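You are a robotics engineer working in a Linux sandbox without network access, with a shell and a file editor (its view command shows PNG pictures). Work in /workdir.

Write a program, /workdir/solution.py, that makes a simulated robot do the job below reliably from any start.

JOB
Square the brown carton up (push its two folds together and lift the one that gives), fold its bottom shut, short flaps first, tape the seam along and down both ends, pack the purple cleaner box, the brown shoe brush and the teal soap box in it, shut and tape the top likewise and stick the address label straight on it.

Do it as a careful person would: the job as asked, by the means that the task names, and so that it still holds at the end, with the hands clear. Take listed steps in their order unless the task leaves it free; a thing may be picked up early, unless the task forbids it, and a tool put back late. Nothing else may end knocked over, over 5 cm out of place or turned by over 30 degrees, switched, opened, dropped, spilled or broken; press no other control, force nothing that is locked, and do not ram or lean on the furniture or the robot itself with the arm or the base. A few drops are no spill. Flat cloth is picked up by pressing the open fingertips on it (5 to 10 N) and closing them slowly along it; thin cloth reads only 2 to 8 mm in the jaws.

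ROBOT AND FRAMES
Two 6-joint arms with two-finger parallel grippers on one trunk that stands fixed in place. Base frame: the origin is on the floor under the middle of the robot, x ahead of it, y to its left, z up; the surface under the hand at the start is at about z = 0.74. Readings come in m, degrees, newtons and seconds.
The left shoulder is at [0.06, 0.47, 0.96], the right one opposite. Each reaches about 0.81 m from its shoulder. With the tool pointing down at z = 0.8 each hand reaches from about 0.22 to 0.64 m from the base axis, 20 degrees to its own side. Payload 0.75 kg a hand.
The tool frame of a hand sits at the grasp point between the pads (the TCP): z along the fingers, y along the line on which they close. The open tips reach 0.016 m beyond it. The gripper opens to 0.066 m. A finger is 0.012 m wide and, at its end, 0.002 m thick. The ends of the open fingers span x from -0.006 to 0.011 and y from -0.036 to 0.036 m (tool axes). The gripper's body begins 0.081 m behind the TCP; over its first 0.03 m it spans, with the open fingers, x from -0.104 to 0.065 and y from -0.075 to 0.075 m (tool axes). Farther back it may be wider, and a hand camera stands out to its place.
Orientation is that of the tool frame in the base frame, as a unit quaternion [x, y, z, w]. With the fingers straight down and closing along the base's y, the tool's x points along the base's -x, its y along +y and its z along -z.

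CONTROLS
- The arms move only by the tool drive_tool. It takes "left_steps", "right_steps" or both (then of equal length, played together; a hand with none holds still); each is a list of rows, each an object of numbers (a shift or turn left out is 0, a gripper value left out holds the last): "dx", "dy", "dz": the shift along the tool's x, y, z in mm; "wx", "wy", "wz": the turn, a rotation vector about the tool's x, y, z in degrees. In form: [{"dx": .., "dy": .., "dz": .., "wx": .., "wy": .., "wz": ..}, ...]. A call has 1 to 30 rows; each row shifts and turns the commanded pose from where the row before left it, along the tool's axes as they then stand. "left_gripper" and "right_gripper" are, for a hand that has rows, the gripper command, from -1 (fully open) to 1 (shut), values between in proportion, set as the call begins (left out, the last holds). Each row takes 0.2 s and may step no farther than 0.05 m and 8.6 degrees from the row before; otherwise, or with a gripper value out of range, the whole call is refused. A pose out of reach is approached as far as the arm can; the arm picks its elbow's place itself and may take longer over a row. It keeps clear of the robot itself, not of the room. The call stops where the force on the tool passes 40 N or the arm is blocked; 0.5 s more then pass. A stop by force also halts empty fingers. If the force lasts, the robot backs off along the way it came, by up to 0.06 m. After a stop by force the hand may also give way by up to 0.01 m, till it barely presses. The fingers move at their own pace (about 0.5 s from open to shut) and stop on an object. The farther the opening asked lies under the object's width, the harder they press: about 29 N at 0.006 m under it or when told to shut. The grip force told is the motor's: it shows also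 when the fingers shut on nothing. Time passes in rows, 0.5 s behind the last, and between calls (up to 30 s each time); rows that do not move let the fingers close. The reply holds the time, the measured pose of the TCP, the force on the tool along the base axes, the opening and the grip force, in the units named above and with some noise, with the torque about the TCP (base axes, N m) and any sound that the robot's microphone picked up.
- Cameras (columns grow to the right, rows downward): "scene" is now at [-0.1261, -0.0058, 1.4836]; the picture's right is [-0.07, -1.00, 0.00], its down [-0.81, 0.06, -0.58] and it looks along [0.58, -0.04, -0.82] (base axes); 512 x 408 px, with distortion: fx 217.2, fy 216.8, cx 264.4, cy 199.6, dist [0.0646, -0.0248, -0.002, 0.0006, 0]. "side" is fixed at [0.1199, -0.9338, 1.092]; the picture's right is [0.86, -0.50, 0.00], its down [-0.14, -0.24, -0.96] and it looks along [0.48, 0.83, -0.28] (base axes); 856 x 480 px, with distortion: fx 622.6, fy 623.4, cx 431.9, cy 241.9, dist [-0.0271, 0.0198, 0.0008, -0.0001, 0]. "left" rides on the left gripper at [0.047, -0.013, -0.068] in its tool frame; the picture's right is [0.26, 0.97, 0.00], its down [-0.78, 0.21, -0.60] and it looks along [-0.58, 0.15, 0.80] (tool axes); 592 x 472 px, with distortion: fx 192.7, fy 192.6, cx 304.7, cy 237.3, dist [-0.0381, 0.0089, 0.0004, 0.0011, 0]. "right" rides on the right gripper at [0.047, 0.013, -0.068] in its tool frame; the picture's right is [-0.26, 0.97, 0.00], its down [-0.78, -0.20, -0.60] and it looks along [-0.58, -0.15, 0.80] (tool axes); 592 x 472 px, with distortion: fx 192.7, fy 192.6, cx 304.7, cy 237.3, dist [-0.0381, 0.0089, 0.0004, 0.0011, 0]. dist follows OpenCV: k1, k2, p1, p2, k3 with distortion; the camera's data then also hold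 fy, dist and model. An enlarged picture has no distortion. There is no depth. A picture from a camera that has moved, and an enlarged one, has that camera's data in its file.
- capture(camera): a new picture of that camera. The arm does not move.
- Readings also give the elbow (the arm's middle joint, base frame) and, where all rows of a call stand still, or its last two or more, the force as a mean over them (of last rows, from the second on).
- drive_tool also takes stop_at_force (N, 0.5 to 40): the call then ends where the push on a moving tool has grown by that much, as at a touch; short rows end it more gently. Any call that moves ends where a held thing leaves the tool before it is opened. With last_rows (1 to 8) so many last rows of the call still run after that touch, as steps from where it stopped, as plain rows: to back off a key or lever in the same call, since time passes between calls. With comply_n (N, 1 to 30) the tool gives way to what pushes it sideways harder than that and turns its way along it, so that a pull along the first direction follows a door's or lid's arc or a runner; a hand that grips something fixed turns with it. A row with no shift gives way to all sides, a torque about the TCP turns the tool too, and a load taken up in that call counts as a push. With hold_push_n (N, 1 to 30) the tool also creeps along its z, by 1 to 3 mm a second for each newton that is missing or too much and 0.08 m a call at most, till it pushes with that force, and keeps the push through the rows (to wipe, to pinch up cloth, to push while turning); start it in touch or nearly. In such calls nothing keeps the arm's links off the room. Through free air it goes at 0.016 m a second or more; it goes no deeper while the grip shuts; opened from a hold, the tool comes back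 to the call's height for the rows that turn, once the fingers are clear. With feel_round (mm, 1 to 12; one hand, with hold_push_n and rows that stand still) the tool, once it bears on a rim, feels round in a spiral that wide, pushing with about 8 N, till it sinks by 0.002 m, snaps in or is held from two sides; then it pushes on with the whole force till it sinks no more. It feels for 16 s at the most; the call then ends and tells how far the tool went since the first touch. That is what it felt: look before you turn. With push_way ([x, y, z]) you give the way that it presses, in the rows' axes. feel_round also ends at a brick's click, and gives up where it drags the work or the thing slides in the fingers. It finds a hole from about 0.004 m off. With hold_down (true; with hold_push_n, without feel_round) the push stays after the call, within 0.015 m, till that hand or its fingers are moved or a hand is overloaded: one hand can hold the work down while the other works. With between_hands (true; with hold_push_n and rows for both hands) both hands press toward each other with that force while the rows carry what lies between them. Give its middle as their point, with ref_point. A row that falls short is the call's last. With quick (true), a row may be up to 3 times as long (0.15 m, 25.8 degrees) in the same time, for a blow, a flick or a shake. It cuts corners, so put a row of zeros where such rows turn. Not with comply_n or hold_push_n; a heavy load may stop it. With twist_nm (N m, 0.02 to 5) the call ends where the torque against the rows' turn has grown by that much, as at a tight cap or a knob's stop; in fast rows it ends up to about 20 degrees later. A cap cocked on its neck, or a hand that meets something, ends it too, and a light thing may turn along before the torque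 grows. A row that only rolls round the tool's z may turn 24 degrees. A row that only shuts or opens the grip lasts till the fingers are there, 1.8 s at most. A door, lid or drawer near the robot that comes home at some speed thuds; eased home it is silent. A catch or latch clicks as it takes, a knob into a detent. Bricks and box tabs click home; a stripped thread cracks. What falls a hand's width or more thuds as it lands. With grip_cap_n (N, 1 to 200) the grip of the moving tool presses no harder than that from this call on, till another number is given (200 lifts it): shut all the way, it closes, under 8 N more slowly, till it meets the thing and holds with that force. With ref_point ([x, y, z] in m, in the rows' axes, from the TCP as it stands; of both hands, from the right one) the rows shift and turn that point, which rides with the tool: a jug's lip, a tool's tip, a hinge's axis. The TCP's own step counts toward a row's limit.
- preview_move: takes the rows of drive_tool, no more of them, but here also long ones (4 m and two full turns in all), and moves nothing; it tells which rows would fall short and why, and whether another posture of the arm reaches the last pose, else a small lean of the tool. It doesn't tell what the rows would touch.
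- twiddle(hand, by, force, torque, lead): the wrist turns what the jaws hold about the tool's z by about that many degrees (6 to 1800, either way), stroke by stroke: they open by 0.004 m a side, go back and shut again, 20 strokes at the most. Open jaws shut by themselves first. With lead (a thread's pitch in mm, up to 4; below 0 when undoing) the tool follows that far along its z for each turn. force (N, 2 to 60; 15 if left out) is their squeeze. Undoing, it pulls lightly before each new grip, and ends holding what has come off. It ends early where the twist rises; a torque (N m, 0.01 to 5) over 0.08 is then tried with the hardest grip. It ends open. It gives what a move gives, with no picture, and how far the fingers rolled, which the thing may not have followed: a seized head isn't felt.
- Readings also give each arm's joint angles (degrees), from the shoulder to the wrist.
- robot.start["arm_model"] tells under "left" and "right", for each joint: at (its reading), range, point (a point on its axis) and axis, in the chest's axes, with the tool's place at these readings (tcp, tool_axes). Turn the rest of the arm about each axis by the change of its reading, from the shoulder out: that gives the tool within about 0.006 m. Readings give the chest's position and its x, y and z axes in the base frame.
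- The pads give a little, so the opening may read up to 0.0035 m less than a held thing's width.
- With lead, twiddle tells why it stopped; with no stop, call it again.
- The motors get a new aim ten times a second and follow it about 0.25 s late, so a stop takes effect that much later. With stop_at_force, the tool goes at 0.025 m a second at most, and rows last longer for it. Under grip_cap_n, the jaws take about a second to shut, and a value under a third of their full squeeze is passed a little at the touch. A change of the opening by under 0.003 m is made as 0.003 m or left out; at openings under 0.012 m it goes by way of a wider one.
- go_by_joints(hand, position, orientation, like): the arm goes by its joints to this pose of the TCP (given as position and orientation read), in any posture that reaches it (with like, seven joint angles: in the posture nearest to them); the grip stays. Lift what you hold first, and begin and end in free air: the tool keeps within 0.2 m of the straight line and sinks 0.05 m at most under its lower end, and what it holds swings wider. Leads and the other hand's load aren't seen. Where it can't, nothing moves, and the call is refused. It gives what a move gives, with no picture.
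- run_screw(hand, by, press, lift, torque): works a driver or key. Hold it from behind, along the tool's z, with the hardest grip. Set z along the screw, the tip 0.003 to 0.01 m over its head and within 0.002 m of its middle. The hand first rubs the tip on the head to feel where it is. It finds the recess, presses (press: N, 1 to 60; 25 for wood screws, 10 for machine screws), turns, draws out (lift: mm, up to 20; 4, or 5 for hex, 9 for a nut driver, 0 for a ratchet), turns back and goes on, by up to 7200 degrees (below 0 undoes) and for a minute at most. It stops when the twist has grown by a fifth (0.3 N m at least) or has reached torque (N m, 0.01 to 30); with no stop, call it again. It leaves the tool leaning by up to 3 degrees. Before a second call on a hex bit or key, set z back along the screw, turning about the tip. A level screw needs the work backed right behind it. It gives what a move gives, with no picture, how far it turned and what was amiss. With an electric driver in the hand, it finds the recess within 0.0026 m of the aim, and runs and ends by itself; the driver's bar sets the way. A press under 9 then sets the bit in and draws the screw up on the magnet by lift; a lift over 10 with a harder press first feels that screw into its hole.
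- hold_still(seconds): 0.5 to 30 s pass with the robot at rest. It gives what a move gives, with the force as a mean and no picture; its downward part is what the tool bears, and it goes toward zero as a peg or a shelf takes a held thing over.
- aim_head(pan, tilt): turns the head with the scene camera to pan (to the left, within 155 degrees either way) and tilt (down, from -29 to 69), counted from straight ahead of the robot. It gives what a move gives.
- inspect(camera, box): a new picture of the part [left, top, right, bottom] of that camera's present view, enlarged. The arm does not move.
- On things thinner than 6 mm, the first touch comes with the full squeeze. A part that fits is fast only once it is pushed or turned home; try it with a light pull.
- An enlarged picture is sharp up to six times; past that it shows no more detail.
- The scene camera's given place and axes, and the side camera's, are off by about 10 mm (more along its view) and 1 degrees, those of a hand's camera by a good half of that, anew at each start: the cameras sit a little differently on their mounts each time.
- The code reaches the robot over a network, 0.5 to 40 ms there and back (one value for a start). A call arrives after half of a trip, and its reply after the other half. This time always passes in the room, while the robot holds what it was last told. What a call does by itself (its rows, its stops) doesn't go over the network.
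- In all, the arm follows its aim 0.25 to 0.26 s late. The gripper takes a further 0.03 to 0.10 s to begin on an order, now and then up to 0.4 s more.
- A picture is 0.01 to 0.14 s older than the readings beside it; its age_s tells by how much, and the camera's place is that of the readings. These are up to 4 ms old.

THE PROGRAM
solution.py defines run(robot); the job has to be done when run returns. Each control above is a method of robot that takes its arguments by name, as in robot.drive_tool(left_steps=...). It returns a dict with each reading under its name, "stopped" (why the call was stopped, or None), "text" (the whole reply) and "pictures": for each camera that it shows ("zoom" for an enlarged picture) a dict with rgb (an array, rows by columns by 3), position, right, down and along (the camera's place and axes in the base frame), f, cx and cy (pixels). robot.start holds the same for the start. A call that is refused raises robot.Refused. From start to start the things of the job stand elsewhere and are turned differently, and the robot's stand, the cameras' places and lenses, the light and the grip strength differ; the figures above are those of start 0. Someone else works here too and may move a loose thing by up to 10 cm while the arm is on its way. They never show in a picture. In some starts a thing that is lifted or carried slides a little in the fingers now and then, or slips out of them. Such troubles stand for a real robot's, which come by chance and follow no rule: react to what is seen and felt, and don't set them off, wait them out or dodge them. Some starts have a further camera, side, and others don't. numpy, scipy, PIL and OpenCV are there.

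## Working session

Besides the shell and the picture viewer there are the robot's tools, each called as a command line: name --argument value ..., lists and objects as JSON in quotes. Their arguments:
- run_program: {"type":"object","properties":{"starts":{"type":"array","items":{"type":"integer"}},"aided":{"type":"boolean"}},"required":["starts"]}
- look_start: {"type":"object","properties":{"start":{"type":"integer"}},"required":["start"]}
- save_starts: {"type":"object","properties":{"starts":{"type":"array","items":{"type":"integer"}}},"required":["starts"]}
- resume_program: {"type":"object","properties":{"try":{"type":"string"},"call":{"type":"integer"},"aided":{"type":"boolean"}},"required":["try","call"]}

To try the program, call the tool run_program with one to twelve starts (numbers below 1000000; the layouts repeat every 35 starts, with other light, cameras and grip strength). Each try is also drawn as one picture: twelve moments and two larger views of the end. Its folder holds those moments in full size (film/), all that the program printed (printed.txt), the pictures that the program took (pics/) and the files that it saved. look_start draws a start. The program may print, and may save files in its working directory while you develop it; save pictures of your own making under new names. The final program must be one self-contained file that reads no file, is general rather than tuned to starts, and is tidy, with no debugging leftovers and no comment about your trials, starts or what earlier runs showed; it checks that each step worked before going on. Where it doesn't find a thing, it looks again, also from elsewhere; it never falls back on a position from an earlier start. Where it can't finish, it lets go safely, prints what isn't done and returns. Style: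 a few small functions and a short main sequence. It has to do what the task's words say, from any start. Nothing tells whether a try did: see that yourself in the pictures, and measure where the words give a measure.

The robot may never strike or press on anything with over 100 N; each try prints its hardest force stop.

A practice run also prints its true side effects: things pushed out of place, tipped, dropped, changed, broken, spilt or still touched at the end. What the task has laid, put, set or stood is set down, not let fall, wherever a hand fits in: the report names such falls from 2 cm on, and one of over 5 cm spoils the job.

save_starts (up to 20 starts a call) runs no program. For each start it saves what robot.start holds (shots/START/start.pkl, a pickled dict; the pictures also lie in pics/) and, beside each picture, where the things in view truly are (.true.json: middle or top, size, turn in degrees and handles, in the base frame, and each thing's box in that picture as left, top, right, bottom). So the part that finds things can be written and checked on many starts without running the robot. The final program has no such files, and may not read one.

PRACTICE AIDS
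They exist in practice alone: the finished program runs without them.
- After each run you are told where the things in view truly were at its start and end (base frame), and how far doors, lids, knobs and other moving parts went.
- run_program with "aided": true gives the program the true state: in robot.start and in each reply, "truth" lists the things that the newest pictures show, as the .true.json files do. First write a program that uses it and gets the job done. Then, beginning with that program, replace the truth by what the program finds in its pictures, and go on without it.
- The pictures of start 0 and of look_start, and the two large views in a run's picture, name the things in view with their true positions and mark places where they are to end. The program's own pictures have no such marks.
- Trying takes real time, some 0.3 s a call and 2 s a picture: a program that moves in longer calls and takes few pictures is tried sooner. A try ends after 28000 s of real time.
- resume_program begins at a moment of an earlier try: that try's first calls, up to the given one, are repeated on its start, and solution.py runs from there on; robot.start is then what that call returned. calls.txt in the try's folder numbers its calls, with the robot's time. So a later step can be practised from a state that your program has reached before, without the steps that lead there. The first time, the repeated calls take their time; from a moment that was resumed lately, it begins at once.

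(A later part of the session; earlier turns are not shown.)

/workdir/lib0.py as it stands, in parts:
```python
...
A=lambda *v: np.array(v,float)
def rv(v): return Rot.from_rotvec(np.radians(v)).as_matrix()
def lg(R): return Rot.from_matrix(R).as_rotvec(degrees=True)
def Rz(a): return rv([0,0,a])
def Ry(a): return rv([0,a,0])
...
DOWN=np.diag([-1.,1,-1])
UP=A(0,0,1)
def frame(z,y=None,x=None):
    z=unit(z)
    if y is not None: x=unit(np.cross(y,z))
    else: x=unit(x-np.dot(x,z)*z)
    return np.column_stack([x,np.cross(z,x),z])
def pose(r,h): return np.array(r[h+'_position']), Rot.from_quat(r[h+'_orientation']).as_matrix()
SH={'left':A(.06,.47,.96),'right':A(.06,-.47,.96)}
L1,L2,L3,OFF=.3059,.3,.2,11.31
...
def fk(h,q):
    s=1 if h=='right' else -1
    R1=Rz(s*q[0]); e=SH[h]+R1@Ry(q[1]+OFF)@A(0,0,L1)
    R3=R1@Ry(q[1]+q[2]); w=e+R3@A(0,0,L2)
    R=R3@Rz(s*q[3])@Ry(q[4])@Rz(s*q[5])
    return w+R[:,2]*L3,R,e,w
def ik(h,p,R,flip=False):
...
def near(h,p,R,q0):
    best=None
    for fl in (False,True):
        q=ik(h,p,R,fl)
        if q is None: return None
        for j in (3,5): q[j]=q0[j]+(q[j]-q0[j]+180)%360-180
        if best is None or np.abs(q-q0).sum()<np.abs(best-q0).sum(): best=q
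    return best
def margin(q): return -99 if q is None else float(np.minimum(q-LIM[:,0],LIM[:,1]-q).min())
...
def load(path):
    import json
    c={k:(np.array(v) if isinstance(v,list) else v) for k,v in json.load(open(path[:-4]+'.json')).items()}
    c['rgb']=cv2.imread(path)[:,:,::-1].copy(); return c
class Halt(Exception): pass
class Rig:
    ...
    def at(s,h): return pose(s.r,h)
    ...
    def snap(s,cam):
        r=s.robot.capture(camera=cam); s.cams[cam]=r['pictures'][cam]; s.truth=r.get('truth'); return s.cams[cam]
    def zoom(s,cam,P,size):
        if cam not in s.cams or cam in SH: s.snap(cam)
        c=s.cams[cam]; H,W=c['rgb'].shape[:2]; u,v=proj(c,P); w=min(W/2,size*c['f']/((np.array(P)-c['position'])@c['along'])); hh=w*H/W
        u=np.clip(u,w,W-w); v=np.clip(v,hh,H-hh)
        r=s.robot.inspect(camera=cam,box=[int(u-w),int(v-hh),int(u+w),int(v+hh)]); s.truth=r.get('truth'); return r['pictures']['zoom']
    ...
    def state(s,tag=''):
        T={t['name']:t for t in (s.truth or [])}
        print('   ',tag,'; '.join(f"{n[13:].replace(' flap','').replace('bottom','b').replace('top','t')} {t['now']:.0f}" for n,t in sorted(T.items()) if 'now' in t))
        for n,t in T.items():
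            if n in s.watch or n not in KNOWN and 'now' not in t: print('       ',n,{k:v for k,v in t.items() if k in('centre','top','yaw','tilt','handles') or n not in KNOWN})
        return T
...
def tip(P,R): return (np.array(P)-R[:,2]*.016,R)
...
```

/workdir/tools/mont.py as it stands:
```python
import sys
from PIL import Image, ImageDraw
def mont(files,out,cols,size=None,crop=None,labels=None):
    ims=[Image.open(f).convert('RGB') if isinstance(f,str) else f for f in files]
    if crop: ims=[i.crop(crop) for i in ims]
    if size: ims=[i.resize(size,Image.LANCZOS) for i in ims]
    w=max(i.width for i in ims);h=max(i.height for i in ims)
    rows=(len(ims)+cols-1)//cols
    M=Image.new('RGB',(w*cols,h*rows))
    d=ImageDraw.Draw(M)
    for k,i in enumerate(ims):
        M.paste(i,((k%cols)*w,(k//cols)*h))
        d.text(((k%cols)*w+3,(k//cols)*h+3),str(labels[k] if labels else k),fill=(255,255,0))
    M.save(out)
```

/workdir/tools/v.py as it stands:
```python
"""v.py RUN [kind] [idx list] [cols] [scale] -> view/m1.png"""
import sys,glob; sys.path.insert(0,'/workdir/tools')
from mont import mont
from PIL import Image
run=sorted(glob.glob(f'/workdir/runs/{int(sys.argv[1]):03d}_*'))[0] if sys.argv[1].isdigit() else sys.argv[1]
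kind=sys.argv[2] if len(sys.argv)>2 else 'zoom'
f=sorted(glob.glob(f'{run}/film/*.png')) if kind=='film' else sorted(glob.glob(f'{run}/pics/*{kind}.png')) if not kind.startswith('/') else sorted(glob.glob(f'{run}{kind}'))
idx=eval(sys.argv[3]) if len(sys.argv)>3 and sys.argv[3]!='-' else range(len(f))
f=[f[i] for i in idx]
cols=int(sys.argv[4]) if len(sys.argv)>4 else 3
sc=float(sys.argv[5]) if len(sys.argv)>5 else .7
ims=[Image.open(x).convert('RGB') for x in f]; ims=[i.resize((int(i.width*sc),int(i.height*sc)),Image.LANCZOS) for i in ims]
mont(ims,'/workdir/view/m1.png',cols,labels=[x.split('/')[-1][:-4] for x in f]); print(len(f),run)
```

```bash
cd /workdir
cat > lib1.py <<'E'
from lib0 import *
import lib0
Z=.74
PLAY=A(.18,1.06,.55,.32,.29,.31)
def sind(a): return math.sin(math.radians(a))
def cosd(a): return math.cos(math.radians(a))
def gap(w): return float(np.clip(1-2*w/.066,-1,1))
def down(jaw): return Rz(jaw-90)@DOWN
def blend(a,b,t): return a[0]+(b[0]-a[0])*t,a[1]@rv(lg(a[1].T@b[1])*t)
def count(a,b,mm,deg): return max(1,math.ceil(np.linalg.norm(b[0]-a[0])*1000/mm-1e-6),math.ceil(np.linalg.norm(lg(a[1].T@b[1]))/deg-1e-6))
class Rig(lib0.Rig):
    def __init__(s,robot):
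        super().__init__(robot); s.goal={}; s.qg={}; s.way={}; s.bias={}
        for h in SH: s.rebase(h)
    def qm(s,h): return near(h,*s.at(h),s.q(h)) if ik(h,*s.at(h)) is not None else s.q(h)
    def rebase(s,h):
        s.cmd[h]=s.goal[h]=s.at(h); s.qg[h]=s.qm(h); s.way[h]=np.zeros(6); s.bias[h]=np.zeros(6)
    def jump(s,h,p,R,like=None):
        super().jump(h,p,R,like); s.goal[h]=s.cmd[h]; s.qg[h]=near(h,p,R,s.q(h)); s.bias[h]=np.zeros(6); s.way[h]=np.clip((s.qg[h]-s.qm(h))/PLAY,-1,1)*0
    def aim(s,h,q,way):
        out=np.hypot(*(fk(h,q)[3]-SH[h])[:2])-.45
        return fk(h,q+PLAY*way*A(1,1+out,1,1,1,1)+s.bias[h]-A(0,1.5*out,-.8*out,0,0,0))[:2]
    def send(s,aims,grips={},wait=0,**kw):
        rows={h:[] for h in aims}; after={h:[] for h in aims}; cur=dict(s.cmd)
        for k in range(len(next(iter(aims.values())))):
            n=max(count(cur[h],aims[h][k],49,8.5) for h in aims)
            for h in aims:
                a=cur[h]
                for i in range(n):
                    p,R=cur[h]; cur[h]=blend(a,aims[h][k],(i+1)/n); after[h].append(cur[h])
                    rows[h].append(dict(zip(('dx','dy','dz','wx','wy','wz'),map(float,[*(R.T@(cur[h][0]-p)*1000),*lg(R.T@cur[h][1])]))))
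        for h in aims: rows[h]+=[{}]*wait; after[h]+=[cur[h]]*wait
        n=len(next(iter(rows.values())))
        for i in range(0,n,30):
            s.r=s.robot.drive_tool(**{h+'_steps':v[i:i+30] for h,v in rows.items()},**{h+'_gripper':v for h,v in grips.items()},**kw)
            for h in aims: s.cmd[h]=after[h][min(i+30,n)-1]
            extra=[l for l in s.r['text'].split('\n') if not l.startswith(('time_s','left_','right_','chest','head','left joints','right joints','stops so far','stopped in'))]
            if extra: print('   !',extra)
            if s.r['stopped'] or 'out of reach' in s.r['text']:
                print('   STOP',s.r['stopped'])
                for h in aims: s.rebase(h)
                if 'stop_at_force' not in kw and s.strict: raise Halt(s.r['stopped'])
                return False
        return True
    def go(s,left=None,right=None,mm=40,deg=7.5,lg_=None,rg=None,wait=0,settle=0,**kw):
        W={h:(w if isinstance(w,list) else [w]) for h,w in (('left',left),('right',right)) if w is not None}
        grips={h:v for h,v in(('left',lg_),('right',rg)) if v is not None}
        if not W: return s.send({h:[s.cmd[h]] for h in grips},grips,wait,**kw)
        for h in grips: W.setdefault(h,[s.goal[h]])
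        aims={h:[] for h in W}; goal=dict(s.goal); qg=dict(s.qg); way=dict(s.way)
        for k in range(max(len(w) for w in W.values())):
            to={h:w[min(k,len(w)-1)] for h,w in W.items()}; to={h:(np.array(p),goal[h][1] if R is None else R) for h,(p,R) in to.items()}
            n=max(count(goal[h],to[h],mm,deg) for h in W)
            for i in range(n):
                q={h:near(h,*blend(goal[h],to[h],(i+1)/n),qg[h]) for h in W}
                for h in W:
                    if margin(q[h])<1.5: raise Halt(f'IK {h} way {k} row {i}/{n} {q[h]} {to[h][0]}')
                    d=q[h]-qg[h]; way[h]=np.where(np.abs(d)>.02,np.sign(d),way[h])
                if k==0 and i==0 and mm<=20 and any(np.abs((way[h]-s.way[h])*PLAY)[:3].max()>.8 for h in W):
                    for h in W: aims[h].append(s.aim(h,qg[h],way[h]))
                for h in W: qg[h]=q[h]; aims[h].append(s.aim(h,q[h],way[h]))
            goal.update(to)
        s.goal,s.qg,s.way=goal,qg,way
        ok=s.send(aims,grips,wait,**kw)
        for i in range(settle):
            if not ok or not s.settle(list(W)): break
        return ok
    def settle(s,hands,tol=.0015):
        aims={}
        for h in hands:
            if np.linalg.norm(s.at(h)[0]-s.goal[h][0])<tol: continue
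            e=s.qg[h]-s.qm(h); s.bias[h]=np.clip(s.bias[h]+e,-3,3); s.way[h]=np.where(np.abs(e)>.1,np.sign(e),s.way[h])
            aims[h]=[s.aim(h,s.qg[h],s.way[h])]
        if aims: s.send(aims)
        return bool(aims)
    def show(s,tag=''):
        print(f"[{s.r['time_s']}s] {tag}",*[f"{h[0]} {s.at(h)[0]} e{np.round((s.at(h)[0]-s.goal[h][0])*1000).astype(int)} F{np.round(s.r[h+'_contact_force']).astype(int)} w{s.r[h+'_gripper_width']}" for h in SH])
def truth(g,cam='scene'):
    g.snap(cam); return {t['name']:t for t in g.truth}
def look(g,tag,P=A(.38,0,.8),size=.3):
    g.show(tag); g.zoom('scene',P,size); return g.state()
def carton(T):
    t=T['brown carton']; return A(*t['centre']),t['yaw']
E
cat > exp2.py <<'E'
from lib1 import *
def square(g,c,yaw,top=125):
    u=Rz(yaw)@A(1,0,0); v=np.cross(UP,u); o=A(c[0],c[1],Z)
    def L(t,a,h):
        R=frame(u*sind(t)-UP*cosd(t),y=v); return tip(o+u*a+UP*(h+.011*sind(t)),R)
    def Rr(t,a,h,w=.036):
        R=frame(-u*sind(t)-UP*cosd(t),x=-v)
        return tip(o+u*a+UP*h+R[:,1]*w/2,R)
    def C(th,pre=.008):
        t=np.interp(th,[0,50],[22,45]); s=.036*math.tan(math.radians(t))*min(1,th/30); r=.15-pre
        return Rr(t,.11+r*cosd(th)-s*sind(t),.003+r*sind(th)-s*cosd(t))
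    g.go(left=L(25,-.125,.04),right=Rr(22,.275,.04),lg_=-1,rg=gap(.036)); g.show('over')
    g.go(left=L(25,-.125,.003),right=Rr(22,.275,.003),mm=20); g.show('down'); g.settle(SH)
    look(g,'ready')
    g.go(left=L(25,-.112,.003),right=C(0),mm=6); look(g,'push')
    g.go(right=[C(t) for t in(6,12,20,30)],mm=10); look(g,'30')
    g.go(right=[C(t) for t in(40,50,60)],left=L(40,-.112,.005),mm=15); look(g,'60')
    g.go(right=[C(t) for t in(70,80,90)],left=[L(48,-.112,.01),L(55,-.112,.02),L(62,-.112,.03)],mm=15); look(g,'90')
    g.go(right=[C(t) for t in(100,)],left=L(62,-.12,.03),mm=15); look(g,'100')
    g.go(left=L(62,-.2,.05))
    g.go(right=[C(t) for t in np.linspace(108,top,3)],mm=15); look(g,'top')
    p,R=g.goal['right']
    g.go(right=[(p+UP*.04+u*.04,R),(p+UP*.08+u*.15,R)],mm=15); look(g,'off')
    g.r=g.robot.hold_still(seconds=5); look(g,'later')
E
cat > solution.py <<'E'
import sys
sys.path.insert(0,'/workdir')
from exp2 import *
@guard
def run(robot):
    g=Rig(robot); T=truth(g)
    g.jump('left',A(.38,.2,.88),down(0)); g.jump('right',A(.38,-.22,.88),DOWN); g.show('jumped')
    square(g,*carton(T))
E
```

```text
(no output)
```

resume_program --try "015_start5" --call 35 --aided true

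```text
start 5: the program ran to its end; ended at 62 s after 8 calls; force stops 1, the hardest at 42 N; side effects: none; picture: runs/018_start5/film.png
truly, at the start (base frame, m): brown carton middle [0.474, -0.001, 0.742], turned -88.0 degrees; purple cleaner box middle [0.288, 0.168, 0.761], turned -93.0 degrees; brown carton inside top [0.434, -0.002, 0.818], turned -88.0 degrees; brown shoe brush middle [0.436, 0.203, 0.756], turned -80.0 degrees; teal soap box middle [0.297, 0.042, 0.754], turned -168.0 degrees; address label middle [0.595, 0.175, 0.815], turned -94.0 degrees; brown carton front bottom flap middle [0.39, -0.003, 0.742], turned to 0.0 degrees (shut 90.0, open 0.0); brown carton back bottom flap middle [0.394, -0.153, 0.751], turned to 0.0 degrees (shut 90.0, open 0.0); brown carton left bottom flap middle [0.393, 0.032, 0.748], turned to 0.0 degrees (shut 90.0, open 0.0); brown carton left wall middle [0.473, 0.034, 0.748], turned to 2.0 degrees (shut 90.0, open 0.0); brown carton back wall middle [0.478, -0.151, 0.751], turned to 178.0 degrees (shut 90.0, open 0.0); label feeder middle [0.633, 0.172, 0.777], turned -94.0 degrees; brown carton left top flap middle [0.553, 0.036, 0.748], turned to 0.0 degrees (shut 90.0, open 0.0); brown carton front top flap middle [0.557, 0.001, 0.742], turned to 0.0 degrees (shut 90.0, open 0.0); brown carton back top flap middle [0.561, -0.149, 0.751], turned to 0.0 degrees (shut 90.0, open 0.0); folded teal t-shirt middle [0.428, 0.513, 0.771], turned -89.0 degrees
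truly, at the end (base frame, m): brown carton middle [0.382, -0.002, 0.742], turned -97.0 degrees; purple cleaner box middle [0.309, 0.352, 0.761], turned 179.0 degrees; brown carton inside top [0.343, 0.003, 0.818], turned -97.0 degrees; brown shoe brush middle [0.449, 0.349, 0.756], turned 1.0 degrees; teal soap box middle [0.568, 0.348, 0.754], turned -179.0 degrees; address label middle [0.595, 0.175, 0.815], turned -94.0 degrees; brown carton right wall middle [0.36, -0.186, 0.744], turned to 2.0 degrees (shut 90.0, open 0.0); brown carton left wall middle [0.386, 0.033, 0.748], turned to 2.0 degrees (shut 90.0, open 0.0); brown carton right bottom flap middle [0.28, -0.176, 0.745], turned to 0.3 degrees (shut 90.0, open 0.0); brown carton back wall middle [0.364, -0.151, 0.751], turned to 178.0 degrees (shut 90.0, open 0.0); brown carton right top flap middle [0.439, -0.195, 0.745], turned to 0.3 degrees (shut 90.0, open 0.0); brown carton left top flap middle [0.465, 0.023, 0.748], turned to 0.0 degrees (shut 90.0, open 0.0); brown carton left bottom flap middle [0.307, 0.042, 0.748], turned to -0.0 degrees (shut 90.0, open 0.0); brown carton back bottom flap middle [0.281, -0.141, 0.751], turned to 0.0 degrees (shut 90.0, open 0.0); brown carton back top flap middle [0.447, -0.161, 0.751], turned to 0.0 degrees (shut 90.0, open 0.0); red tape gun middle [0.424, -0.369, 0.769], turned -7.0 degrees
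truly, parts that move: brown carton front bottom flap turns from 90 (shut) to 0 (open) degrees: 0 at the start, 0 to 0.2 on the way, 0.2 at the end; brown carton back bottom flap turns from 90 (shut) to 0 (open) degrees: 0 at the start, 0 to 0 on the way, 0 at the end; brown carton left bottom flap turns from 90 (shut) to 0 (open) degrees: 0 at the start, 0 to 0 on the way, -0 at the end; brown carton left wall turns from 90 (shut) to 0 (open) degrees: 2 at the start, 2 to 2 on the way, 2 at the end; brown carton back wall turns from 90 (shut) to 0 (open) degrees: 178 at the start, 178 to 178 on the way, 178 at the end; brown carton left top flap turns from 90 (shut) to 0 (open) degrees: 0 at the start, 0 to 0 on the way, 0 at the end; brown carton front top flap turns from 90 (shut) to 0 (open) degrees: 0 at the start, 0 to 0 on the way, -0 at the end; brown carton back top flap turns from 90 (shut) to 0 (open) degrees: 0 at the start, 0 to 0 on the way, 0 at the end
[56.6s] jumped l [0.377 0.204 0.875] e[-3  4 -5] F[-9  8  0] w0.0633 r [ 0.377 -0.219  0.864] e[ -3   1 -16] F[10 10 -5] w0.0661
[58.0s] over l [0.394 0.132 0.788] e[ -4   3 -11] F[-10   6   4] w0.0661 r [ 0.346 -0.267  0.794] e[-3 -2 -8] F[2 1 4] w0.036
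[59.2s] down l [0.393 0.133 0.758] e[-5  4 -4] F[-17  16  21] w0.0661 r [ 0.347 -0.268  0.762] e[-3 -4 -3] F[-4 -7 27] w0.036
[60.2s] ready l [0.403 0.126 0.763] e[ 5 -3  1] F[-4  3 -1] w0.0661 r [ 0.347 -0.267  0.763] e[-3 -2 -2] F[-16 -16  14] w0.0374
     back b 0; back t 0; back wall 178; front b 0; front t -0; left b -0; left t 0; left wall 2
        brown carton {'centre': [0.382, -0.002, 0.742], 'yaw': -97.0, 'tilt': 0}
   STOP stopped in row 5 (right hand): the force on the tool passed its limit at 42 N (the readings are from after the stop); the commanded pose is now the measured one
HALT stopped in row 5 (right hand): the force on the tool passed its limit at 42 N (the readings are from after the stop); the commanded pose is now the measured one
```

```bash
cd /workdir && cat > solution.py <<'E'
import sys,pickle
sys.path.insert(0,'/workdir')
from exp1 import *
@guard
def run(robot):
    g=Rig(robot); rng=np.random.default_rng(2); log=[]
    g.jump('left',A(.35,.2,.98),DOWN); g.jump('right',A(.35,-.2,.98),DOWN)
    for i in range(90):
        W={}
        for h,s in(('left',1),('right',-1)):
            for t in range(1000):
                if i%2==0 or t>100:
                    p=A(rng.uniform(.25,.6),s*rng.uniform(.09,.45),rng.uniform(.87,1.1)); R=rv(A(-s*rng.uniform(-10,80),rng.uniform(-40,20),0))@Rz(rng.uniform(-90,90))@DOWN
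                else:
                    k=rng.choice([.01,.02,.04]); p=g.cmd[h][0]+rng.uniform(-k,k,3); R=g.cmd[h][1]@rv(rng.uniform(-k,k,3)*150)
                q=near(h,p,R,g.q(h))
                if margin(q)>8 and q[4]>12 and q[2]>22 and p[2]>.87+.05*(R[2,2]>-.6) and s*p[1]>.1 and p[0]<.56: break
            W[h]=(p,R)
        before=dict(g.cmd)
        try: g.go(**W,mm=40)
        except Halt as e:
            if not str(e).startswith('IK'): break
            continue
        log.append(dict(before=before,cmd=dict(g.cmd),r={k:v for k,v in g.r.items() if k!='pictures'}))
    pickle.dump(log,open('log.pkl','wb')); print(len(log))
E
```

```text
(no output)
```

run_program --starts '[5,41]'

```text
start 5: the program ran to its end; ended at 179 s after 92 calls; force stops 0; side effects: none; picture: runs/019_start5/film.png
truly, at the start (base frame, m): brown carton middle [0.474, -0.001, 0.742], turned -88.0 degrees; purple cleaner box middle [0.288, 0.168, 0.761], turned -93.0 degrees; brown carton inside top [0.434, -0.002, 0.818], turned -88.0 degrees; brown shoe brush middle [0.436, 0.203, 0.756], turned -80.0 degrees; teal soap box middle [0.297, 0.042, 0.754], turned -168.0 degrees; address label middle [0.595, 0.175, 0.815], turned -94.0 degrees; brown carton front bottom flap middle [0.39, -0.003, 0.742], turned to 0.0 degrees (shut 90.0, open 0.0); brown carton back bottom flap middle [0.394, -0.153, 0.751], turned to 0.0 degrees (shut 90.0, open 0.0); brown carton left bottom flap middle [0.393, 0.032, 0.748], turned to 0.0 degrees (shut 90.0, open 0.0); brown carton left wall middle [0.473, 0.034, 0.748], turned to 2.0 degrees (shut 90.0, open 0.0); brown carton back wall middle [0.478, -0.151, 0.751], turned to 178.0 degrees (shut 90.0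, open 0.0); label feeder middle [0.633, 0.172, 0.777], turned -94.0 degrees; brown carton left top flap middle [0.553, 0.036, 0.748], turned to 0.0 degrees (shut 90.0, open 0.0); brown carton front top flap middle [0.557, 0.001, 0.742], turned to 0.0 degrees (shut 90.0, open 0.0); brown carton back top flap middle [0.561, -0.149, 0.751], turned to 0.0 degrees (shut 90.0, open 0.0); folded teal t-shirt middle [0.428, 0.513, 0.771], turned -89.0 degrees
truly, at the end (base frame, m): brown carton middle [0.474, -0.001, 0.742], turned -88.0 degrees; purple cleaner box middle [0.288, 0.168, 0.761], turned -93.0 degrees; brown carton inside top [0.434, -0.002, 0.818], turned -88.0 degrees; brown shoe brush middle [0.436, 0.203, 0.756], turned -80.0 degrees; teal soap box middle [0.297, 0.042, 0.754], turned -168.0 degrees; address label middle [0.595, 0.175, 0.815], turned -94.0 degrees; label feeder middle [0.633, 0.172, 0.777], turned -94.0 degrees; red tape gun middle [0.424, -0.369, 0.769], turned -7.0 degrees; brown carton left top flap middle [0.553, 0.036, 0.748], turned to 0.0 degrees (shut 90.0, open 0.0); brown carton left wall middle [0.473, 0.034, 0.748], turned to 2.0 degrees (shut 90.0, open 0.0); brown carton front top flap middle [0.557, 0.001, 0.742], turned to 0.0 degrees (shut 90.0, open 0.0); brown carton left bottom flap middle [0.393, 0.032, 0.748], turned to 0.0 degrees (shut 90.0, open 0.0); brown carton front bottom flap middle [0.39, -0.003, 0.742], turned to 0.0 degrees (shut 90.0, open 0.0); red toe brush middle [0.404, -0.635, 0.786], turned -90.0 degrees; cream sole brush middle [0.538, -0.585, 0.758], turned -90.0 degrees; brown carton right wall middle [0.478, -0.186, 0.744], turned to 2.0 degrees (shut 90.0, open 0.0)
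truly, parts that move: brown carton front bottom flap turns from 90 (shut) to 0 (open) degrees: 0 at the start, 0 to 0 on the way, 0 at the end; brown carton back bottom flap turns from 90 (shut) to 0 (open) degrees: 0 at the start, 0 to 0 on the way, 0 at the end; brown carton left bottom flap turns from 90 (shut) to 0 (open) degrees: 0 at the start, 0 to 0 on the way, 0 at the end; brown carton left wall turns from 90 (shut) to 0 (open) degrees: 2 at the start, 2 to 2 on the way, 2 at the end; brown carton back wall turns from 90 (shut) to 0 (open) degrees: 178 at the start, 178 to 178 on the way, 178 at the end; brown carton left top flap turns from 90 (shut) to 0 (open) degrees: 0 at the start, 0 to 0 on the way, 0 at the end; brown carton front top flap turns from 90 (shut) to 0 (open) degrees: 0 at the start, 0 to 0 on the way, 0 at the end; brown carton back top flap turns from 90 (shut) to 0 (open) degrees: 0 at the start, 0 to 0 on the way, 0 at the end
90

start 41: the program ran to its end; ended at 180 s after 92 calls; force stops 0; side effects: none; picture: runs/019_start41/film.png
truly, at the start (base frame, m): purple cleaner box middle [0.422, 0.077, 0.761], turned 90.0 degrees; brown carton inside top [0.464, -0.121, 0.818], turned -90.0 degrees; brown shoe brush middle [0.489, 0.113, 0.756], turned -91.0 degrees; teal soap box middle [0.555, 0.101, 0.754], turned -94.0 degrees; address label middle [0.619, 0.082, 0.815], turned -90.0 degrees; brown carton back bottom flap middle [0.419, -0.271, 0.751], turned to 0.0 degrees (shut 90.0, open 0.0); brown carton front bottom flap middle [0.42, -0.121, 0.742], turned to 0.0 degrees (shut 90.0, open 0.0); brown carton left bottom flap middle [0.424, -0.086, 0.748], turned to 0.0 degrees (shut 90.0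, open 0.0); brown carton back wall middle [0.503, -0.271, 0.751], turned to 178.0 degrees (shut 90.0, open 0.0); brown carton left wall middle [0.504, -0.086, 0.748], turned to 2.0 degrees (shut 90.0, open 0.0); brown carton back top flap middle [0.587, -0.272, 0.751], turned to 0.0 degrees (shut 90.0, open 0.0); brown carton front top flap middle [0.588, -0.122, 0.742], turned to 0.0 degrees (shut 90.0, open 0.0); brown carton left top flap middle [0.584, -0.087, 0.748], turned to 0.0 degrees (shut 90.0, open 0.0); folded teal t-shirt middle [0.528, 0.413, 0.771], turned -89.0 degrees; label feeder middle [0.657, 0.082, 0.777], turned -90.0 degrees; folded teal t-shirt middle [0.531, 0.417, 0.75], turned -91.0 degrees
truly, at the end (base frame, m): purple cleaner box middle [0.422, 0.077, 0.761], turned 90.0 degrees; brown carton inside top [0.464, -0.121, 0.818], turned -90.0 degrees; brown shoe brush middle [0.489, 0.113, 0.756], turned -91.0 degrees; teal soap box middle [0.555, 0.101, 0.754], turned -94.0 degrees; address label middle [0.619, 0.082, 0.815], turned -90.0 degrees; label feeder middle [0.657, 0.082, 0.777], turned -90.0 degrees; brown carton back bottom flap middle [0.419, -0.271, 0.751], turned to 0.0 degrees (shut 90.0, open 0.0); brown carton back wall middle [0.503, -0.271, 0.751], turned to 178.0 degrees (shut 90.0, open 0.0); red tape gun middle [0.579, -0.501, 0.769], turned 23.0 degrees; folded teal t-shirt middle [0.528, 0.413, 0.771], turned -89.0 degrees; brown carton back top flap middle [0.587, -0.272, 0.751], turned to 0.0 degrees (shut 90.0, open 0.0); brown carton left wall middle [0.504, -0.086, 0.748], turned to 2.0 degrees (shut 90.0, open 0.0); brown carton left top flap middle [0.584, -0.087, 0.748], turned to 0.0 degrees (shut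 90.0, open 0.0); folded teal t-shirt middle [0.531, 0.417, 0.75], turned -91.0 degrees; brown carton left bottom flap middle [0.424, -0.086, 0.748], turned to 0.0 degrees (shut 90.0, open 0.0); brown carton front top flap middle [0.588, -0.122, 0.742], turned to 0.0 degrees (shut 90.0, open 0.0)
truly, parts that move: brown carton back bottom flap turns from 90 (shut) to 0 (open) degrees: 0 at the start, 0 to 0 on the way, 0 at the end; brown carton front bottom flap turns from 90 (shut) to 0 (open) degrees: 0 at the start, 0 to 0 on the way, 0 at the end; brown carton left bottom flap turns from 90 (shut) to 0 (open) degrees: 0 at the start, 0 to 0 on the way, 0 at the end; brown carton back wall turns from 90 (shut) to 0 (open) degrees: 178 at the start, 178 to 178 on the way, 178 at the end; brown carton left wall turns from 90 (shut) to 0 (open) degrees: 2 at the start, 2 to 2 on the way, 2 at the end; brown carton back top flap turns from 90 (shut) to 0 (open) degrees: 0 at the start, 0 to 0 on the way, 0 at the end; brown carton front top flap turns from 90 (shut) to 0 (open) degrees: 0 at the start, 0 to 0 on the way, 0 at the end; brown carton left top flap turns from 90 (shut) to 0 (open) degrees: 0 at the start, 0 to 0 on the way, 0 at the end
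90
```

```bash
cd /workdir && cat > tools/fric3.py <<'E'
import sys,pickle,glob; sys.path.insert(0,'/workdir')
from lib0 import *
from scipy.optimize import least_squares
def loads(h,q):
    p,R,e,w=fk(h,q); s=1 if h=='right' else -1
    R1=Rz(s*q[0]); R3=R1@Ry(q[1]+q[2]); R4=R3@Rz(s*q[3])
    ax=[R1[:,1],R1[:,1],s*R3[:,2],R4[:,1]]; at=[SH[h],e,w,w]
    m=[(e,'e'),(w,'w'),(p,'p')]
    T=lambda j,P: np.cross(P-at[j],-UP)@ax[j]
    return A(T(0,e),T(1,w),T(1,p)-T(1,w),T(2,p),T(3,p))
def model(x,l):
    sag=A(0,x[0]*l[0]+x[1]*l[1]+x[2]*l[2],x[3]*l[1]+x[4]*l[2],x[5]*l[3],x[6]*l[4],0)
    f=x[7:13]+np.abs(sag)*A(0,x[13],x[14],0,0,0)
    return sag,f
for run in sorted(glob.glob('runs/019_*')):
    log=pickle.load(open(run+'/log.pkl','rb'))
    for h in SH:
        d=[]
        for l in log:
            q=np.delete(np.array(l['r'][h+'_joint angles']),2); qm=near(h,*pose(l['r'],h),q)
            (p0,R0),(p1,R1)=l['before'][h],l['cmd'][h]; w=lg(R0.T@R1)
            qs=[near(h,p0+(p1-p0)*t,R0@rv(w*t),q) for t in(0,.5,.8,1)]
            d.append((qm,[(a,loads(h,a)) for a in qs]))
        def res(x,ret=False):
            r=[];pe=[]
            for k in range(1,len(d)):
                q=d[k-1][0].copy()
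                for qc,l in d[k][1]:
                    sag,f=model(x,l); q=np.clip(q,qc+sag-f,qc+sag+f)
                r.append((q-d[k][0]))
                if ret: pe.append(fk(h,q)[0]-fk(h,d[k][0])[0])
            return (np.array(r),np.array(pe)) if ret else np.ravel(r)
        s=least_squares(res,A(1,1,1,1,1,1,1,.2,.9,.5,.3,.3,.3,0,0),max_nfev=15,loss='soft_l1',f_scale=.3)
        r,pe=res(s.x,True)
        print(run[5:],h,np.round(s.x,2),'\n    res',r.mean(0),r.std(0),'mm',pe.mean(0)*1000,pe.std(0)*1000)
E
python3 tools/fric3.py
```

```text
019_start41 left [ 3.31  3.2  -0.24  0.5   1.71  1.56 -0.39  0.23  0.54  0.58  0.31  0.32  0.34  0.49 -0.43] 
    res [ 0.016 -0.019  0.011 -0.056 -0.139  0.078] [0.22  0.323 0.416 0.295 0.296 0.38 ] mm [ 0.41  -0.009 -0.049] [0.878 0.926 1.61 ]
019_start41 right [ 4.24  1.43  2.55  1.86 -2.28  2.91  3.    0.18  0.73  0.37  0.21  0.29  0.27  0.46  0.28] 
    res [-0.106  0.005  0.031  0.13  -0.059 -0.43 ] [0.247 0.247 0.401 0.345 0.306 0.477] mm [ 0.286 -0.246 -0.123] [1.06  1.094 1.33 ]
019_start5 left [ 2.89  3.31 -0.3   0.49  1.7   1.59 -1.13  0.24  0.14  0.62  0.31  0.4   0.4   0.73 -0.17] 
    res [ 0.022 -0.005 -0.01  -0.064 -0.134  0.078] [0.227 0.276 0.377 0.312 0.307 0.342] mm [ 0.473  0.063 -0.018] [1.024 0.946 1.848]
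019_start5 right [ 3.67  1.65  2.47  1.84 -1.65  2.05  3.78  0.22  0.82  0.37  0.27  0.35  0.16  0.32  0.52] 
    res [-0.151 -0.006 -0.011  0.144  0.047 -0.433] [0.203 0.199 0.33  0.281 0.313 0.398] mm [ 0.157 -0.49   0.057] [0.879 1.092 1.199]
```

```bash
cd /workdir && cat > tools/fric4.py <<'E'
import sys,pickle,glob; sys.path.insert(0,'/workdir')
from lib0 import *
from scipy.optimize import least_squares
def loads(q):
    a,b=math.radians(q[1]+OFF),math.radians(q[1]+q[2]); c,d=math.radians(q[3]),math.radians(q[4])
    tool=math.sin(b)*math.cos(d)+math.cos(b)*math.cos(c)*math.sin(d)
    return math.sin(a),math.sin(b),tool
def model(x,l):
    sag=A(0,x[0]*l[0]+x[1]*l[1]+x[2]*l[2],x[3]*l[1]+x[4]*l[2],0,0,0)
    f=x[7:13]+np.abs(sag)*A(0,x[5],x[6],0,0,0)
    return sag,f
D={}
for run in sorted(glob.glob('runs/019_*')):
    log=pickle.load(open(run+'/log.pkl','rb'))
    for h in SH:
        d=[]
        for l in log:
            q=np.delete(np.array(l['r'][h+'_joint angles']),2); qm=near(h,*pose(l['r'],h),q)
            (p0,R0),(p1,R1)=l['before'][h],l['cmd'][h]; w=lg(R0.T@R1)
            qs=[near(h,p0+(p1-p0)*t,R0@rv(w*t),q) for t in(0,.5,.8,1)]
            d.append((qm,[(a,loads(a)) for a in qs]))
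        D[run,h]=d
def one(x,h,d,ret=False):
    r=[];pe=[];re=[]
    for k in range(1,len(d)):
        q=d[k-1][0].copy()
        for qc,l in d[k][1]:
            sag,f=model(x,l); q=np.clip(q,qc+sag-f,qc+sag+f)
        r.append((q-d[k][0]))
        if ret: a,b=fk(h,q),fk(h,d[k][0]); pe.append(a[0]-b[0]); re.append(lg(a[1]@b[1].T))
    return (np.array(r),np.array(pe),np.array(re)) if ret else np.ravel(r)
s=least_squares(lambda x:np.concatenate([one(x,h,d) for (r,h),d in D.items()]),A(1,.5,.2,.3,.1,.3,.1,.2,.6,.5,.3,.3,.3),max_nfev=15,loss='soft_l1',f_scale=.3)
print(np.round(s.x,2))
for (run,h),d in D.items():
    r,pe,re=one(s.x,h,d,True); print(run[5:],h,'res',r.mean(0),r.std(0),'mm',pe.mean(0)*1000,pe.std(0)*1000,'rot',re.mean(0),re.std(0))
E
python3 tools/fric4.py
```

```text
[ 1.17  0.68  0.16  0.32  0.13  0.39 -0.65  0.22  0.75  0.77  0.31  0.38  0.3 ]
019_start41 left res [ 0.017 -0.17   0.141  0.097 -0.162  0.082] [0.221 0.332 0.433 0.331 0.291 0.38 ] mm [ 0.102 -0.143  0.586] [1.064 0.917 1.755] rot [-0.064 -0.128  0.223] [0.239 0.272 0.193]
019_start41 right res [-0.107  0.146 -0.093  0.292 -0.044 -0.432] [0.246 0.276 0.428 0.338 0.368 0.477] mm [0.96  0.187 0.11 ] [1.239 1.223 1.517] rot [ 0.249 -0.103  0.217] [0.218 0.291 0.193]
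019_start5 left res [ 0.024 -0.102  0.12   0.094 -0.173  0.088] [0.229 0.308 0.383 0.353 0.3   0.358] mm [ 0.199 -0.096  0.293] [1.045 0.922 2.174] rot [-0.041 -0.1    0.265] [0.248 0.297 0.215]
019_start5 right res [-0.151  0.097 -0.174  0.259  0.075 -0.441] [0.204 0.223 0.352 0.26  0.392 0.399] mm [ 0.849 -0.021  0.707] [0.955 1.097 1.329] rot [ 0.281 -0.119  0.272] [0.206 0.247 0.212]
```

```bash
cd /workdir && python3 - <<'E'
s=open('lib1.py').read()
s=s.replace("PLAY=A(.18,1.06,.55,.32,.29,.31)","PLAY=A(.22,.75,.56,.31,.36,.3)\nimport pickle,glob")
s=s.replace("""        out=np.hypot(*(fk(h,q)[3]-SH[h])[:2])-.45
        return fk(h,q+PLAY*way*A(1,1+out,1,1,1,1)+s.bias[h]-A(0,1.5*out,-.8*out,0,0,0))[:2]
""","""        upper,fore=sind(q[1]+OFF),sind(q[1]+q[2]); tool=fore*cosd(q[4])+cosd(q[1]+q[2])*cosd(q[3])*sind(q[4])
        sag=A(0,1.17*upper+.68*fore+.16*tool,.32*fore+.13*tool,0,0,0)
        return fk(h,q+(PLAY+A(0,.39*abs(sag[1]),0,0,0,0))*way+s.bias[h]-sag)[:2]
    def keep(s):
        s.hist.append((s.r['time_s'],s.r['left_position'],s.r['right_position'],pickle.dumps((s.cmd,s.goal,s.qg,s.way,s.bias,s.mem)))); pickle.dump(s.hist,open('rig.pkl','wb'))
""")
s=s.replace("""        for h in SH: s.rebase(h)
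""","""        for h in SH: s.rebase(h)
        s.hist=[]; s.mem={}
        if s.r['time_s']>0:
            for f in sorted(glob.glob('/workdir/runs/*/rig.pkl'))[::-1]:
                H=[x for x in pickle.load(open(f,'rb')) if x[0]<=s.r['time_s']]
                if H and s.r['time_s']-H[-1][0]<8 and np.allclose(H[-1][1],s.r['left_position'],atol=.002) and np.allclose(H[-1][2],s.r['right_position'],atol=.002):
                    s.cmd,s.goal,s.qg,s.way,s.bias,s.mem=pickle.loads(H[-1][3]); print('state from',f); break
""")
s=s.replace("s.way[h]=np.clip((s.qg[h]-s.qm(h))/PLAY,-1,1)*0","s.way[h]=np.zeros(6); s.keep()")
s=s.replace("""                for h in aims: s.rebase(h)
""","""                for h in aims: s.rebase(h)
                s.keep()
""")
s=s.replace("""                return False
        return True
    def go""","""                return False
        s.keep(); return True
    def go""")
open('lib1.py','w').write(s)
E
cat > solution.py <<'E'
import sys
sys.path.insert(0,'/workdir')
from exp2 import *
@guard
def run(robot):
    g=Rig(robot); T=truth(g)
    g.jump('left',A(.38,.2,.88),down(0)); g.jump('right',A(.38,-.22,.88),DOWN); g.show('jumped')
    square(g,*carton(T))
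E
```

```text
(no output)
```

resume_program --try "015_start5" --call 35 --aided true

```text
start 5: the program ran to its end; ended at 67 s after 12 calls; force stops 0; side effects: pk carton is still touched; pk carton left is still touched; pk carton right is still touched; picture: runs/020_start5/film.png
truly, at the start (base frame, m): brown carton middle [0.474, -0.001, 0.742], turned -88.0 degrees; purple cleaner box middle [0.288, 0.168, 0.761], turned -93.0 degrees; brown carton inside top [0.434, -0.002, 0.818], turned -88.0 degrees; brown shoe brush middle [0.436, 0.203, 0.756], turned -80.0 degrees; teal soap box middle [0.297, 0.042, 0.754], turned -168.0 degrees; address label middle [0.595, 0.175, 0.815], turned -94.0 degrees; brown carton front bottom flap middle [0.39, -0.003, 0.742], turned to 0.0 degrees (shut 90.0, open 0.0); brown carton back bottom flap middle [0.394, -0.153, 0.751], turned to 0.0 degrees (shut 90.0, open 0.0); brown carton left bottom flap middle [0.393, 0.032, 0.748], turned to 0.0 degrees (shut 90.0, open 0.0); brown carton left wall middle [0.473, 0.034, 0.748], turned to 2.0 degrees (shut 90.0, open 0.0); brown carton back wall middle [0.478, -0.151, 0.751], turned to 178.0 degrees (shut 90.0, open 0.0); label feeder middle [0.633, 0.172, 0.777], turned -94.0 degrees; brown carton left top flap middle [0.553, 0.036, 0.748], turned to 0.0 degrees (shut 90.0, open 0.0); brown carton front top flap middle [0.557, 0.001, 0.742], turned to 0.0 degrees (shut 90.0, open 0.0); brown carton back top flap middle [0.561, -0.149, 0.751], turned to 0.0 degrees (shut 90.0, open 0.0); folded teal t-shirt middle [0.428, 0.513, 0.771], turned -89.0 degrees
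truly, at the end (base frame, m): brown carton middle [0.388, 0.017, 0.783], turned -95.0 degrees; purple cleaner box middle [0.309, 0.352, 0.761], turned 179.0 degrees; brown carton inside top [0.355, 0.048, 0.857], turned -95.0 degrees; brown shoe brush middle [0.449, 0.349, 0.756], turned 1.0 degrees; teal soap box middle [0.568, 0.348, 0.754], turned -179.0 degrees; address label middle [0.595, 0.175, 0.815], turned -94.0 degrees; brown carton back wall middle [0.377, -0.12, 0.846], turned to 178.0 degrees (shut 90.0, open 0.0); brown carton right bottom flap middle [0.294, -0.147, 0.856], turned to 0.2 degrees (shut 90.0, open 0.0); brown carton left wall middle [0.391, 0.052, 0.777], turned to 2.0 degrees (shut 90.0, open 0.0); brown carton back bottom flap middle [0.293, -0.111, 0.849], turned to 0.0 degrees (shut 90.0, open 0.0); brown carton right top flap middle [0.453, -0.163, 0.849], turned to 0.3 degrees (shut 90.0, open 0.0); brown carton back top flap middle [0.46, -0.128, 0.842], turned to 0.0 degrees (shut 90.0, open 0.0); brown carton left top flap middle [0.471, 0.044, 0.774], turned to -1.3 degrees (shut 90.0, open 0.0); brown carton left bottom flap middle [0.312, 0.06, 0.781], turned to -0.0 degrees (shut 90.0, open 0.0); brown carton front top flap middle [0.471, 0.008, 0.781], turned to 1.6 degrees (shut 90.0, open 0.0); brown carton front bottom flap middle [0.305, 0.025, 0.787], turned to 0.2 degrees (shut 90.0, open 0.0)
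truly, parts that move: brown carton front bottom flap turns from 90 (shut) to 0 (open) degrees: 0 at the start, 0 to 0.2 on the way, 0.2 at the end; brown carton back bottom flap turns from 90 (shut) to 0 (open) degrees: 0 at the start, 0 to 0 on the way, 0 at the end; brown carton left bottom flap turns from 90 (shut) to 0 (open) degrees: 0 at the start, 0 to 0 on the way, -0 at the end; brown carton left wall turns from 90 (shut) to 0 (open) degrees: 2 at the start, 2 to 2 on the way, 2 at the end; brown carton back wall turns from 90 (shut) to 0 (open) degrees: 178 at the start, 178 to 178 on the way, 178 at the end; brown carton left top flap turns from 90 (shut) to 0 (open) degrees: 0 at the start, -1.3 to 0 on the way, -1.3 at the end; brown carton front top flap turns from 90 (shut) to 0 (open) degrees: 0 at the start, 0 to 1.6 on the way, 1.6 at the end; brown carton back top flap turns from 90 (shut) to 0 (open) degrees: 0 at the start, 0 to 0 on the way, 0 at the end
[56.6s] jumped l [0.377 0.204 0.875] e[-3  4 -5] F[-9  8  0] w0.0633 r [ 0.377 -0.219  0.864] e[ -3   1 -16] F[10 10 -5] w0.0661
[58.0s] over l [0.399 0.13  0.799] e[1 1 0] F[-10   6   3] w0.0661 r [ 0.35  -0.265  0.8  ] e[ 0 -1 -2] F[2 1 4] w0.036
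[59.2s] down l [0.399 0.13  0.761] e[ 1  1 -1] F[-8  6  5] w0.0661 r [ 0.35  -0.267  0.762] e[ 0 -3 -2] F[ 0 -1 10] w0.036
[60.0s] ready l [0.4   0.129 0.761] e[ 2  0 -1] F[-6  5  5] w0.0661 r [ 0.35  -0.264  0.766] e[0 1 2] F[ 9  3 -8] w0.036
     back b 0; back t 0; back wall 178; front b 0; front t -0; left b -0; left t 0; left wall 2
        brown carton {'centre': [0.382, -0.002, 0.742], 'yaw': -97.0, 'tilt': 0}
[61.6s] push l [0.397 0.12  0.759] e[ 1  4 -3] F[-11  14   4] w0.0661 r [ 0.353 -0.243  0.763] e[ 1 -2 -1] F[ -9 -12   7] w0.0371
     back b 0; back t 0; back wall 178; front b 0; front t 0; left b -0; left t 0; left wall 2
        brown carton {'centre': [0.382, 0.004, 0.742], 'yaw': -97.0, 'tilt': 0}
[64.8s] 30 l [0.402 0.126 0.759] e[ 5 10 -3] F[-4 16  9] w0.0661 r [ 0.359 -0.216  0.819] e[ 3 -3  2] F[  0 -11  -4] w0.0371
     back b 0; back t 0; back wall 178; front b 0; front t 1; left b -0; left t -0; left wall 2; right b 0
        brown carton {'centre': [0.388, 0.011, 0.764], 'yaw': -96.0, 'tilt': 12}
   STOP stopped in row 6 (right hand): the held thing left the tool; the commanded pose is now the measured one
HALT stopped in row 6 (right hand): the held thing left the tool; the commanded pose is now the measured one
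```

```bash
cd /workdir && python3 tools/v.py 20 zoom - 3 0.85; cat runs/008*/printed.txt | cut -c1-200 | head -30; grep -n "def run" -A32 runs/008*/solution.py
```

```text
4 /workdir/runs/020_start5
[ 37.014  47.442  76.177  10.295  50.374 122.854] [17.242 38.283 96.518 23.874 43.236 88.008] [ 35.269  35.562  68.371  15.079  67.442 118.51 ]
[7.1s/9] down l [0.467 0.138 0.756] e[-2 -2  3] F[-12   8   4] w0.0661 r [ 0.484 -0.295  0.758] e[3 9 9] F[ 0  4 10] w0.0661
     back b 0; back t 0; back wall 178; front b 0; front t 0; left b 0; left t 0; left wall 2
        brown carton {'centre': [0.474, -0.001, 0.742], 'yaw': -88.0, 'tilt': 0}
[8.4s/11] touch l [0.472 0.121 0.759] e[0 2 3] F[-15  11   3] w0.0661 r [ 0.485 -0.291  0.758] e[  5 -14   8] F[-12 -17  14] w0.0655
     back b 0; back t 0; back wall 178; front b 0; front t 0; left b 0; left t 0; left wall 2
        brown carton {'centre': [0.473, -0.004, 0.742], 'yaw': -88.0, 'tilt': 0}
[10.2s/15] 12 l [0.473 0.123 0.758] e[2 5 2] F[-12  12   3] w0.0661 r [ 0.474 -0.275  0.761] e[ -6  -6 -18] F[ 3 -4 -9] w0.0661
     back b 0; back t 0; back wall 178; front b 0; front t 0; left b 0; left t 0; left wall 2
        brown carton {'centre': [0.47, -0.002, 0.742], 'yaw': -90.0, 'tilt': 0}
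[12.0s/18] 30 l [0.475 0.127 0.757] e[4 8 2] F[-8 12  5] w0.0661 r [ 0.476 -0.267  0.802] e[ -3 -15 -19] F[  0 -12  -8] w0.0661
     back b 0; back t 0; back wall 178; front b 0; front t 0; left b 0; left t 0; left wall 2
        brown carton {'centre': [0.471, 0.002, 0.754], 'yaw': -91.0, 'tilt': 7}
[14.2s/23] 50 l [0.476 0.129 0.757] e[ 5 10  1] F[-7 13  5] w0.0661 r [ 0.481 -0.236  0.85 ] e[  3 -16 -11] F[ -2 -14  -1] w0.0661
     back t 0; back wall 141; front b 0; front t 0; left b 0; left t 0; left wall 39; right b -0; right t -0; right wall 39
        brown carton {'centre': [0.474, 0.003, 0.742], 'yaw': -90.0, 'tilt': 0}
[16.4s/27] released l [0.471 0.121 0.757] e[-1  2  2] F[-7  6  3] w0.0661 r [ 0.483 -0.3    0.865] e[ -2   5 -10] F[14  5 -5] w0.0661
     back b 0; back t 0; back wall 174; front b 0; front t -0; left b 0; left t 0; left wall 6
        brown carton {'centre': [0.471, -0.004, 0.742], 'yaw': -89.0, 'tilt': 0}
[22.1s/37] released 5s l [0.471 0.12  0.757] e[0 1 2] F[-4  3  2] w0.0661 r [ 0.482 -0.301  0.866] e[ -3   5 -10] F[10  4 -3] w0.0661
     back b 0; back t 0; back wall 174; front b 0; front t -0; left b 0; left t 0; left wall 6
        brown carton {'centre': [0.471, -0.005, 0.742], 'yaw': -89.0, 'tilt': 0}
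5:def run(robot):
6-    g=Rig(robot)
7-    C=A(.474,-.001,.74); yaw=-88; U=Rz(yaw)@A(1,0,0); V=Rz(yaw)@A(0,1,0)
8-    W=lambda u,v,z: C+U*u+V*v+UP*z
9-    def tip(P,R): return (P-R[:,2]*.016,R)
10-    RL=frame(-UP+U*.18,x=U); RR=frame(-UP-U*.3,x=-U)
11-    print(ik('left',*tip(W(-.125,0,0),RL)),ik('right',*tip(W(.275,0,0),RR)),ik('right',*tip(W(.11,0,.15),RR)))
12-    def look(t):
13-        g.show(t); g.zoom('side',W(.07,0,.06),.3); g.state()
14-    g.go(left=tip(W(-.135,0,.1),RL),right=tip(W(.29,0,.1),RR))
15-    g.go(left=tip(W(-.135,0,.01),RL),right=tip(W(.29,0,.01),RR))
16-    g.settle('left',*tip(W(-.135,0,.004),RL)); g.settle('right',*tip(W(.29,0,.005),RR))
17-    look('down')
18-    oL=g.cmd['left'][0]-g.at('left')[0]; oR=g.cmd['right'][0]-g.at('right')[0]
19-    g.go(left=tip(W(-.115,0,.003)+oL,RL),right=tip(W(.262,0,.004)+oR,RR),mm=8); look('touch')
20-    def arc(a): return tip(W(.11+.147*math.cos(math.radians(a)),0,.002+.147*math.sin(math.radians(a)))+oR,RR)
21-    g.go(right=[arc(a) for a in (1,4,8,12)],mm=8); look('12')
22-    g.go(right=[arc(a) for a in (16,20,25,30)],mm=12); look('30')
23-    g.go(right=[arc(a) for a in (35,40,45,50)],mm=12); look('50')
24-    g.go(right=tip(W(.3,0,.12),RR),wait=5); look('released')
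25-    g.go(right=tip(W(.3,0,.12),RR),wait=25); look('released 5s')
```

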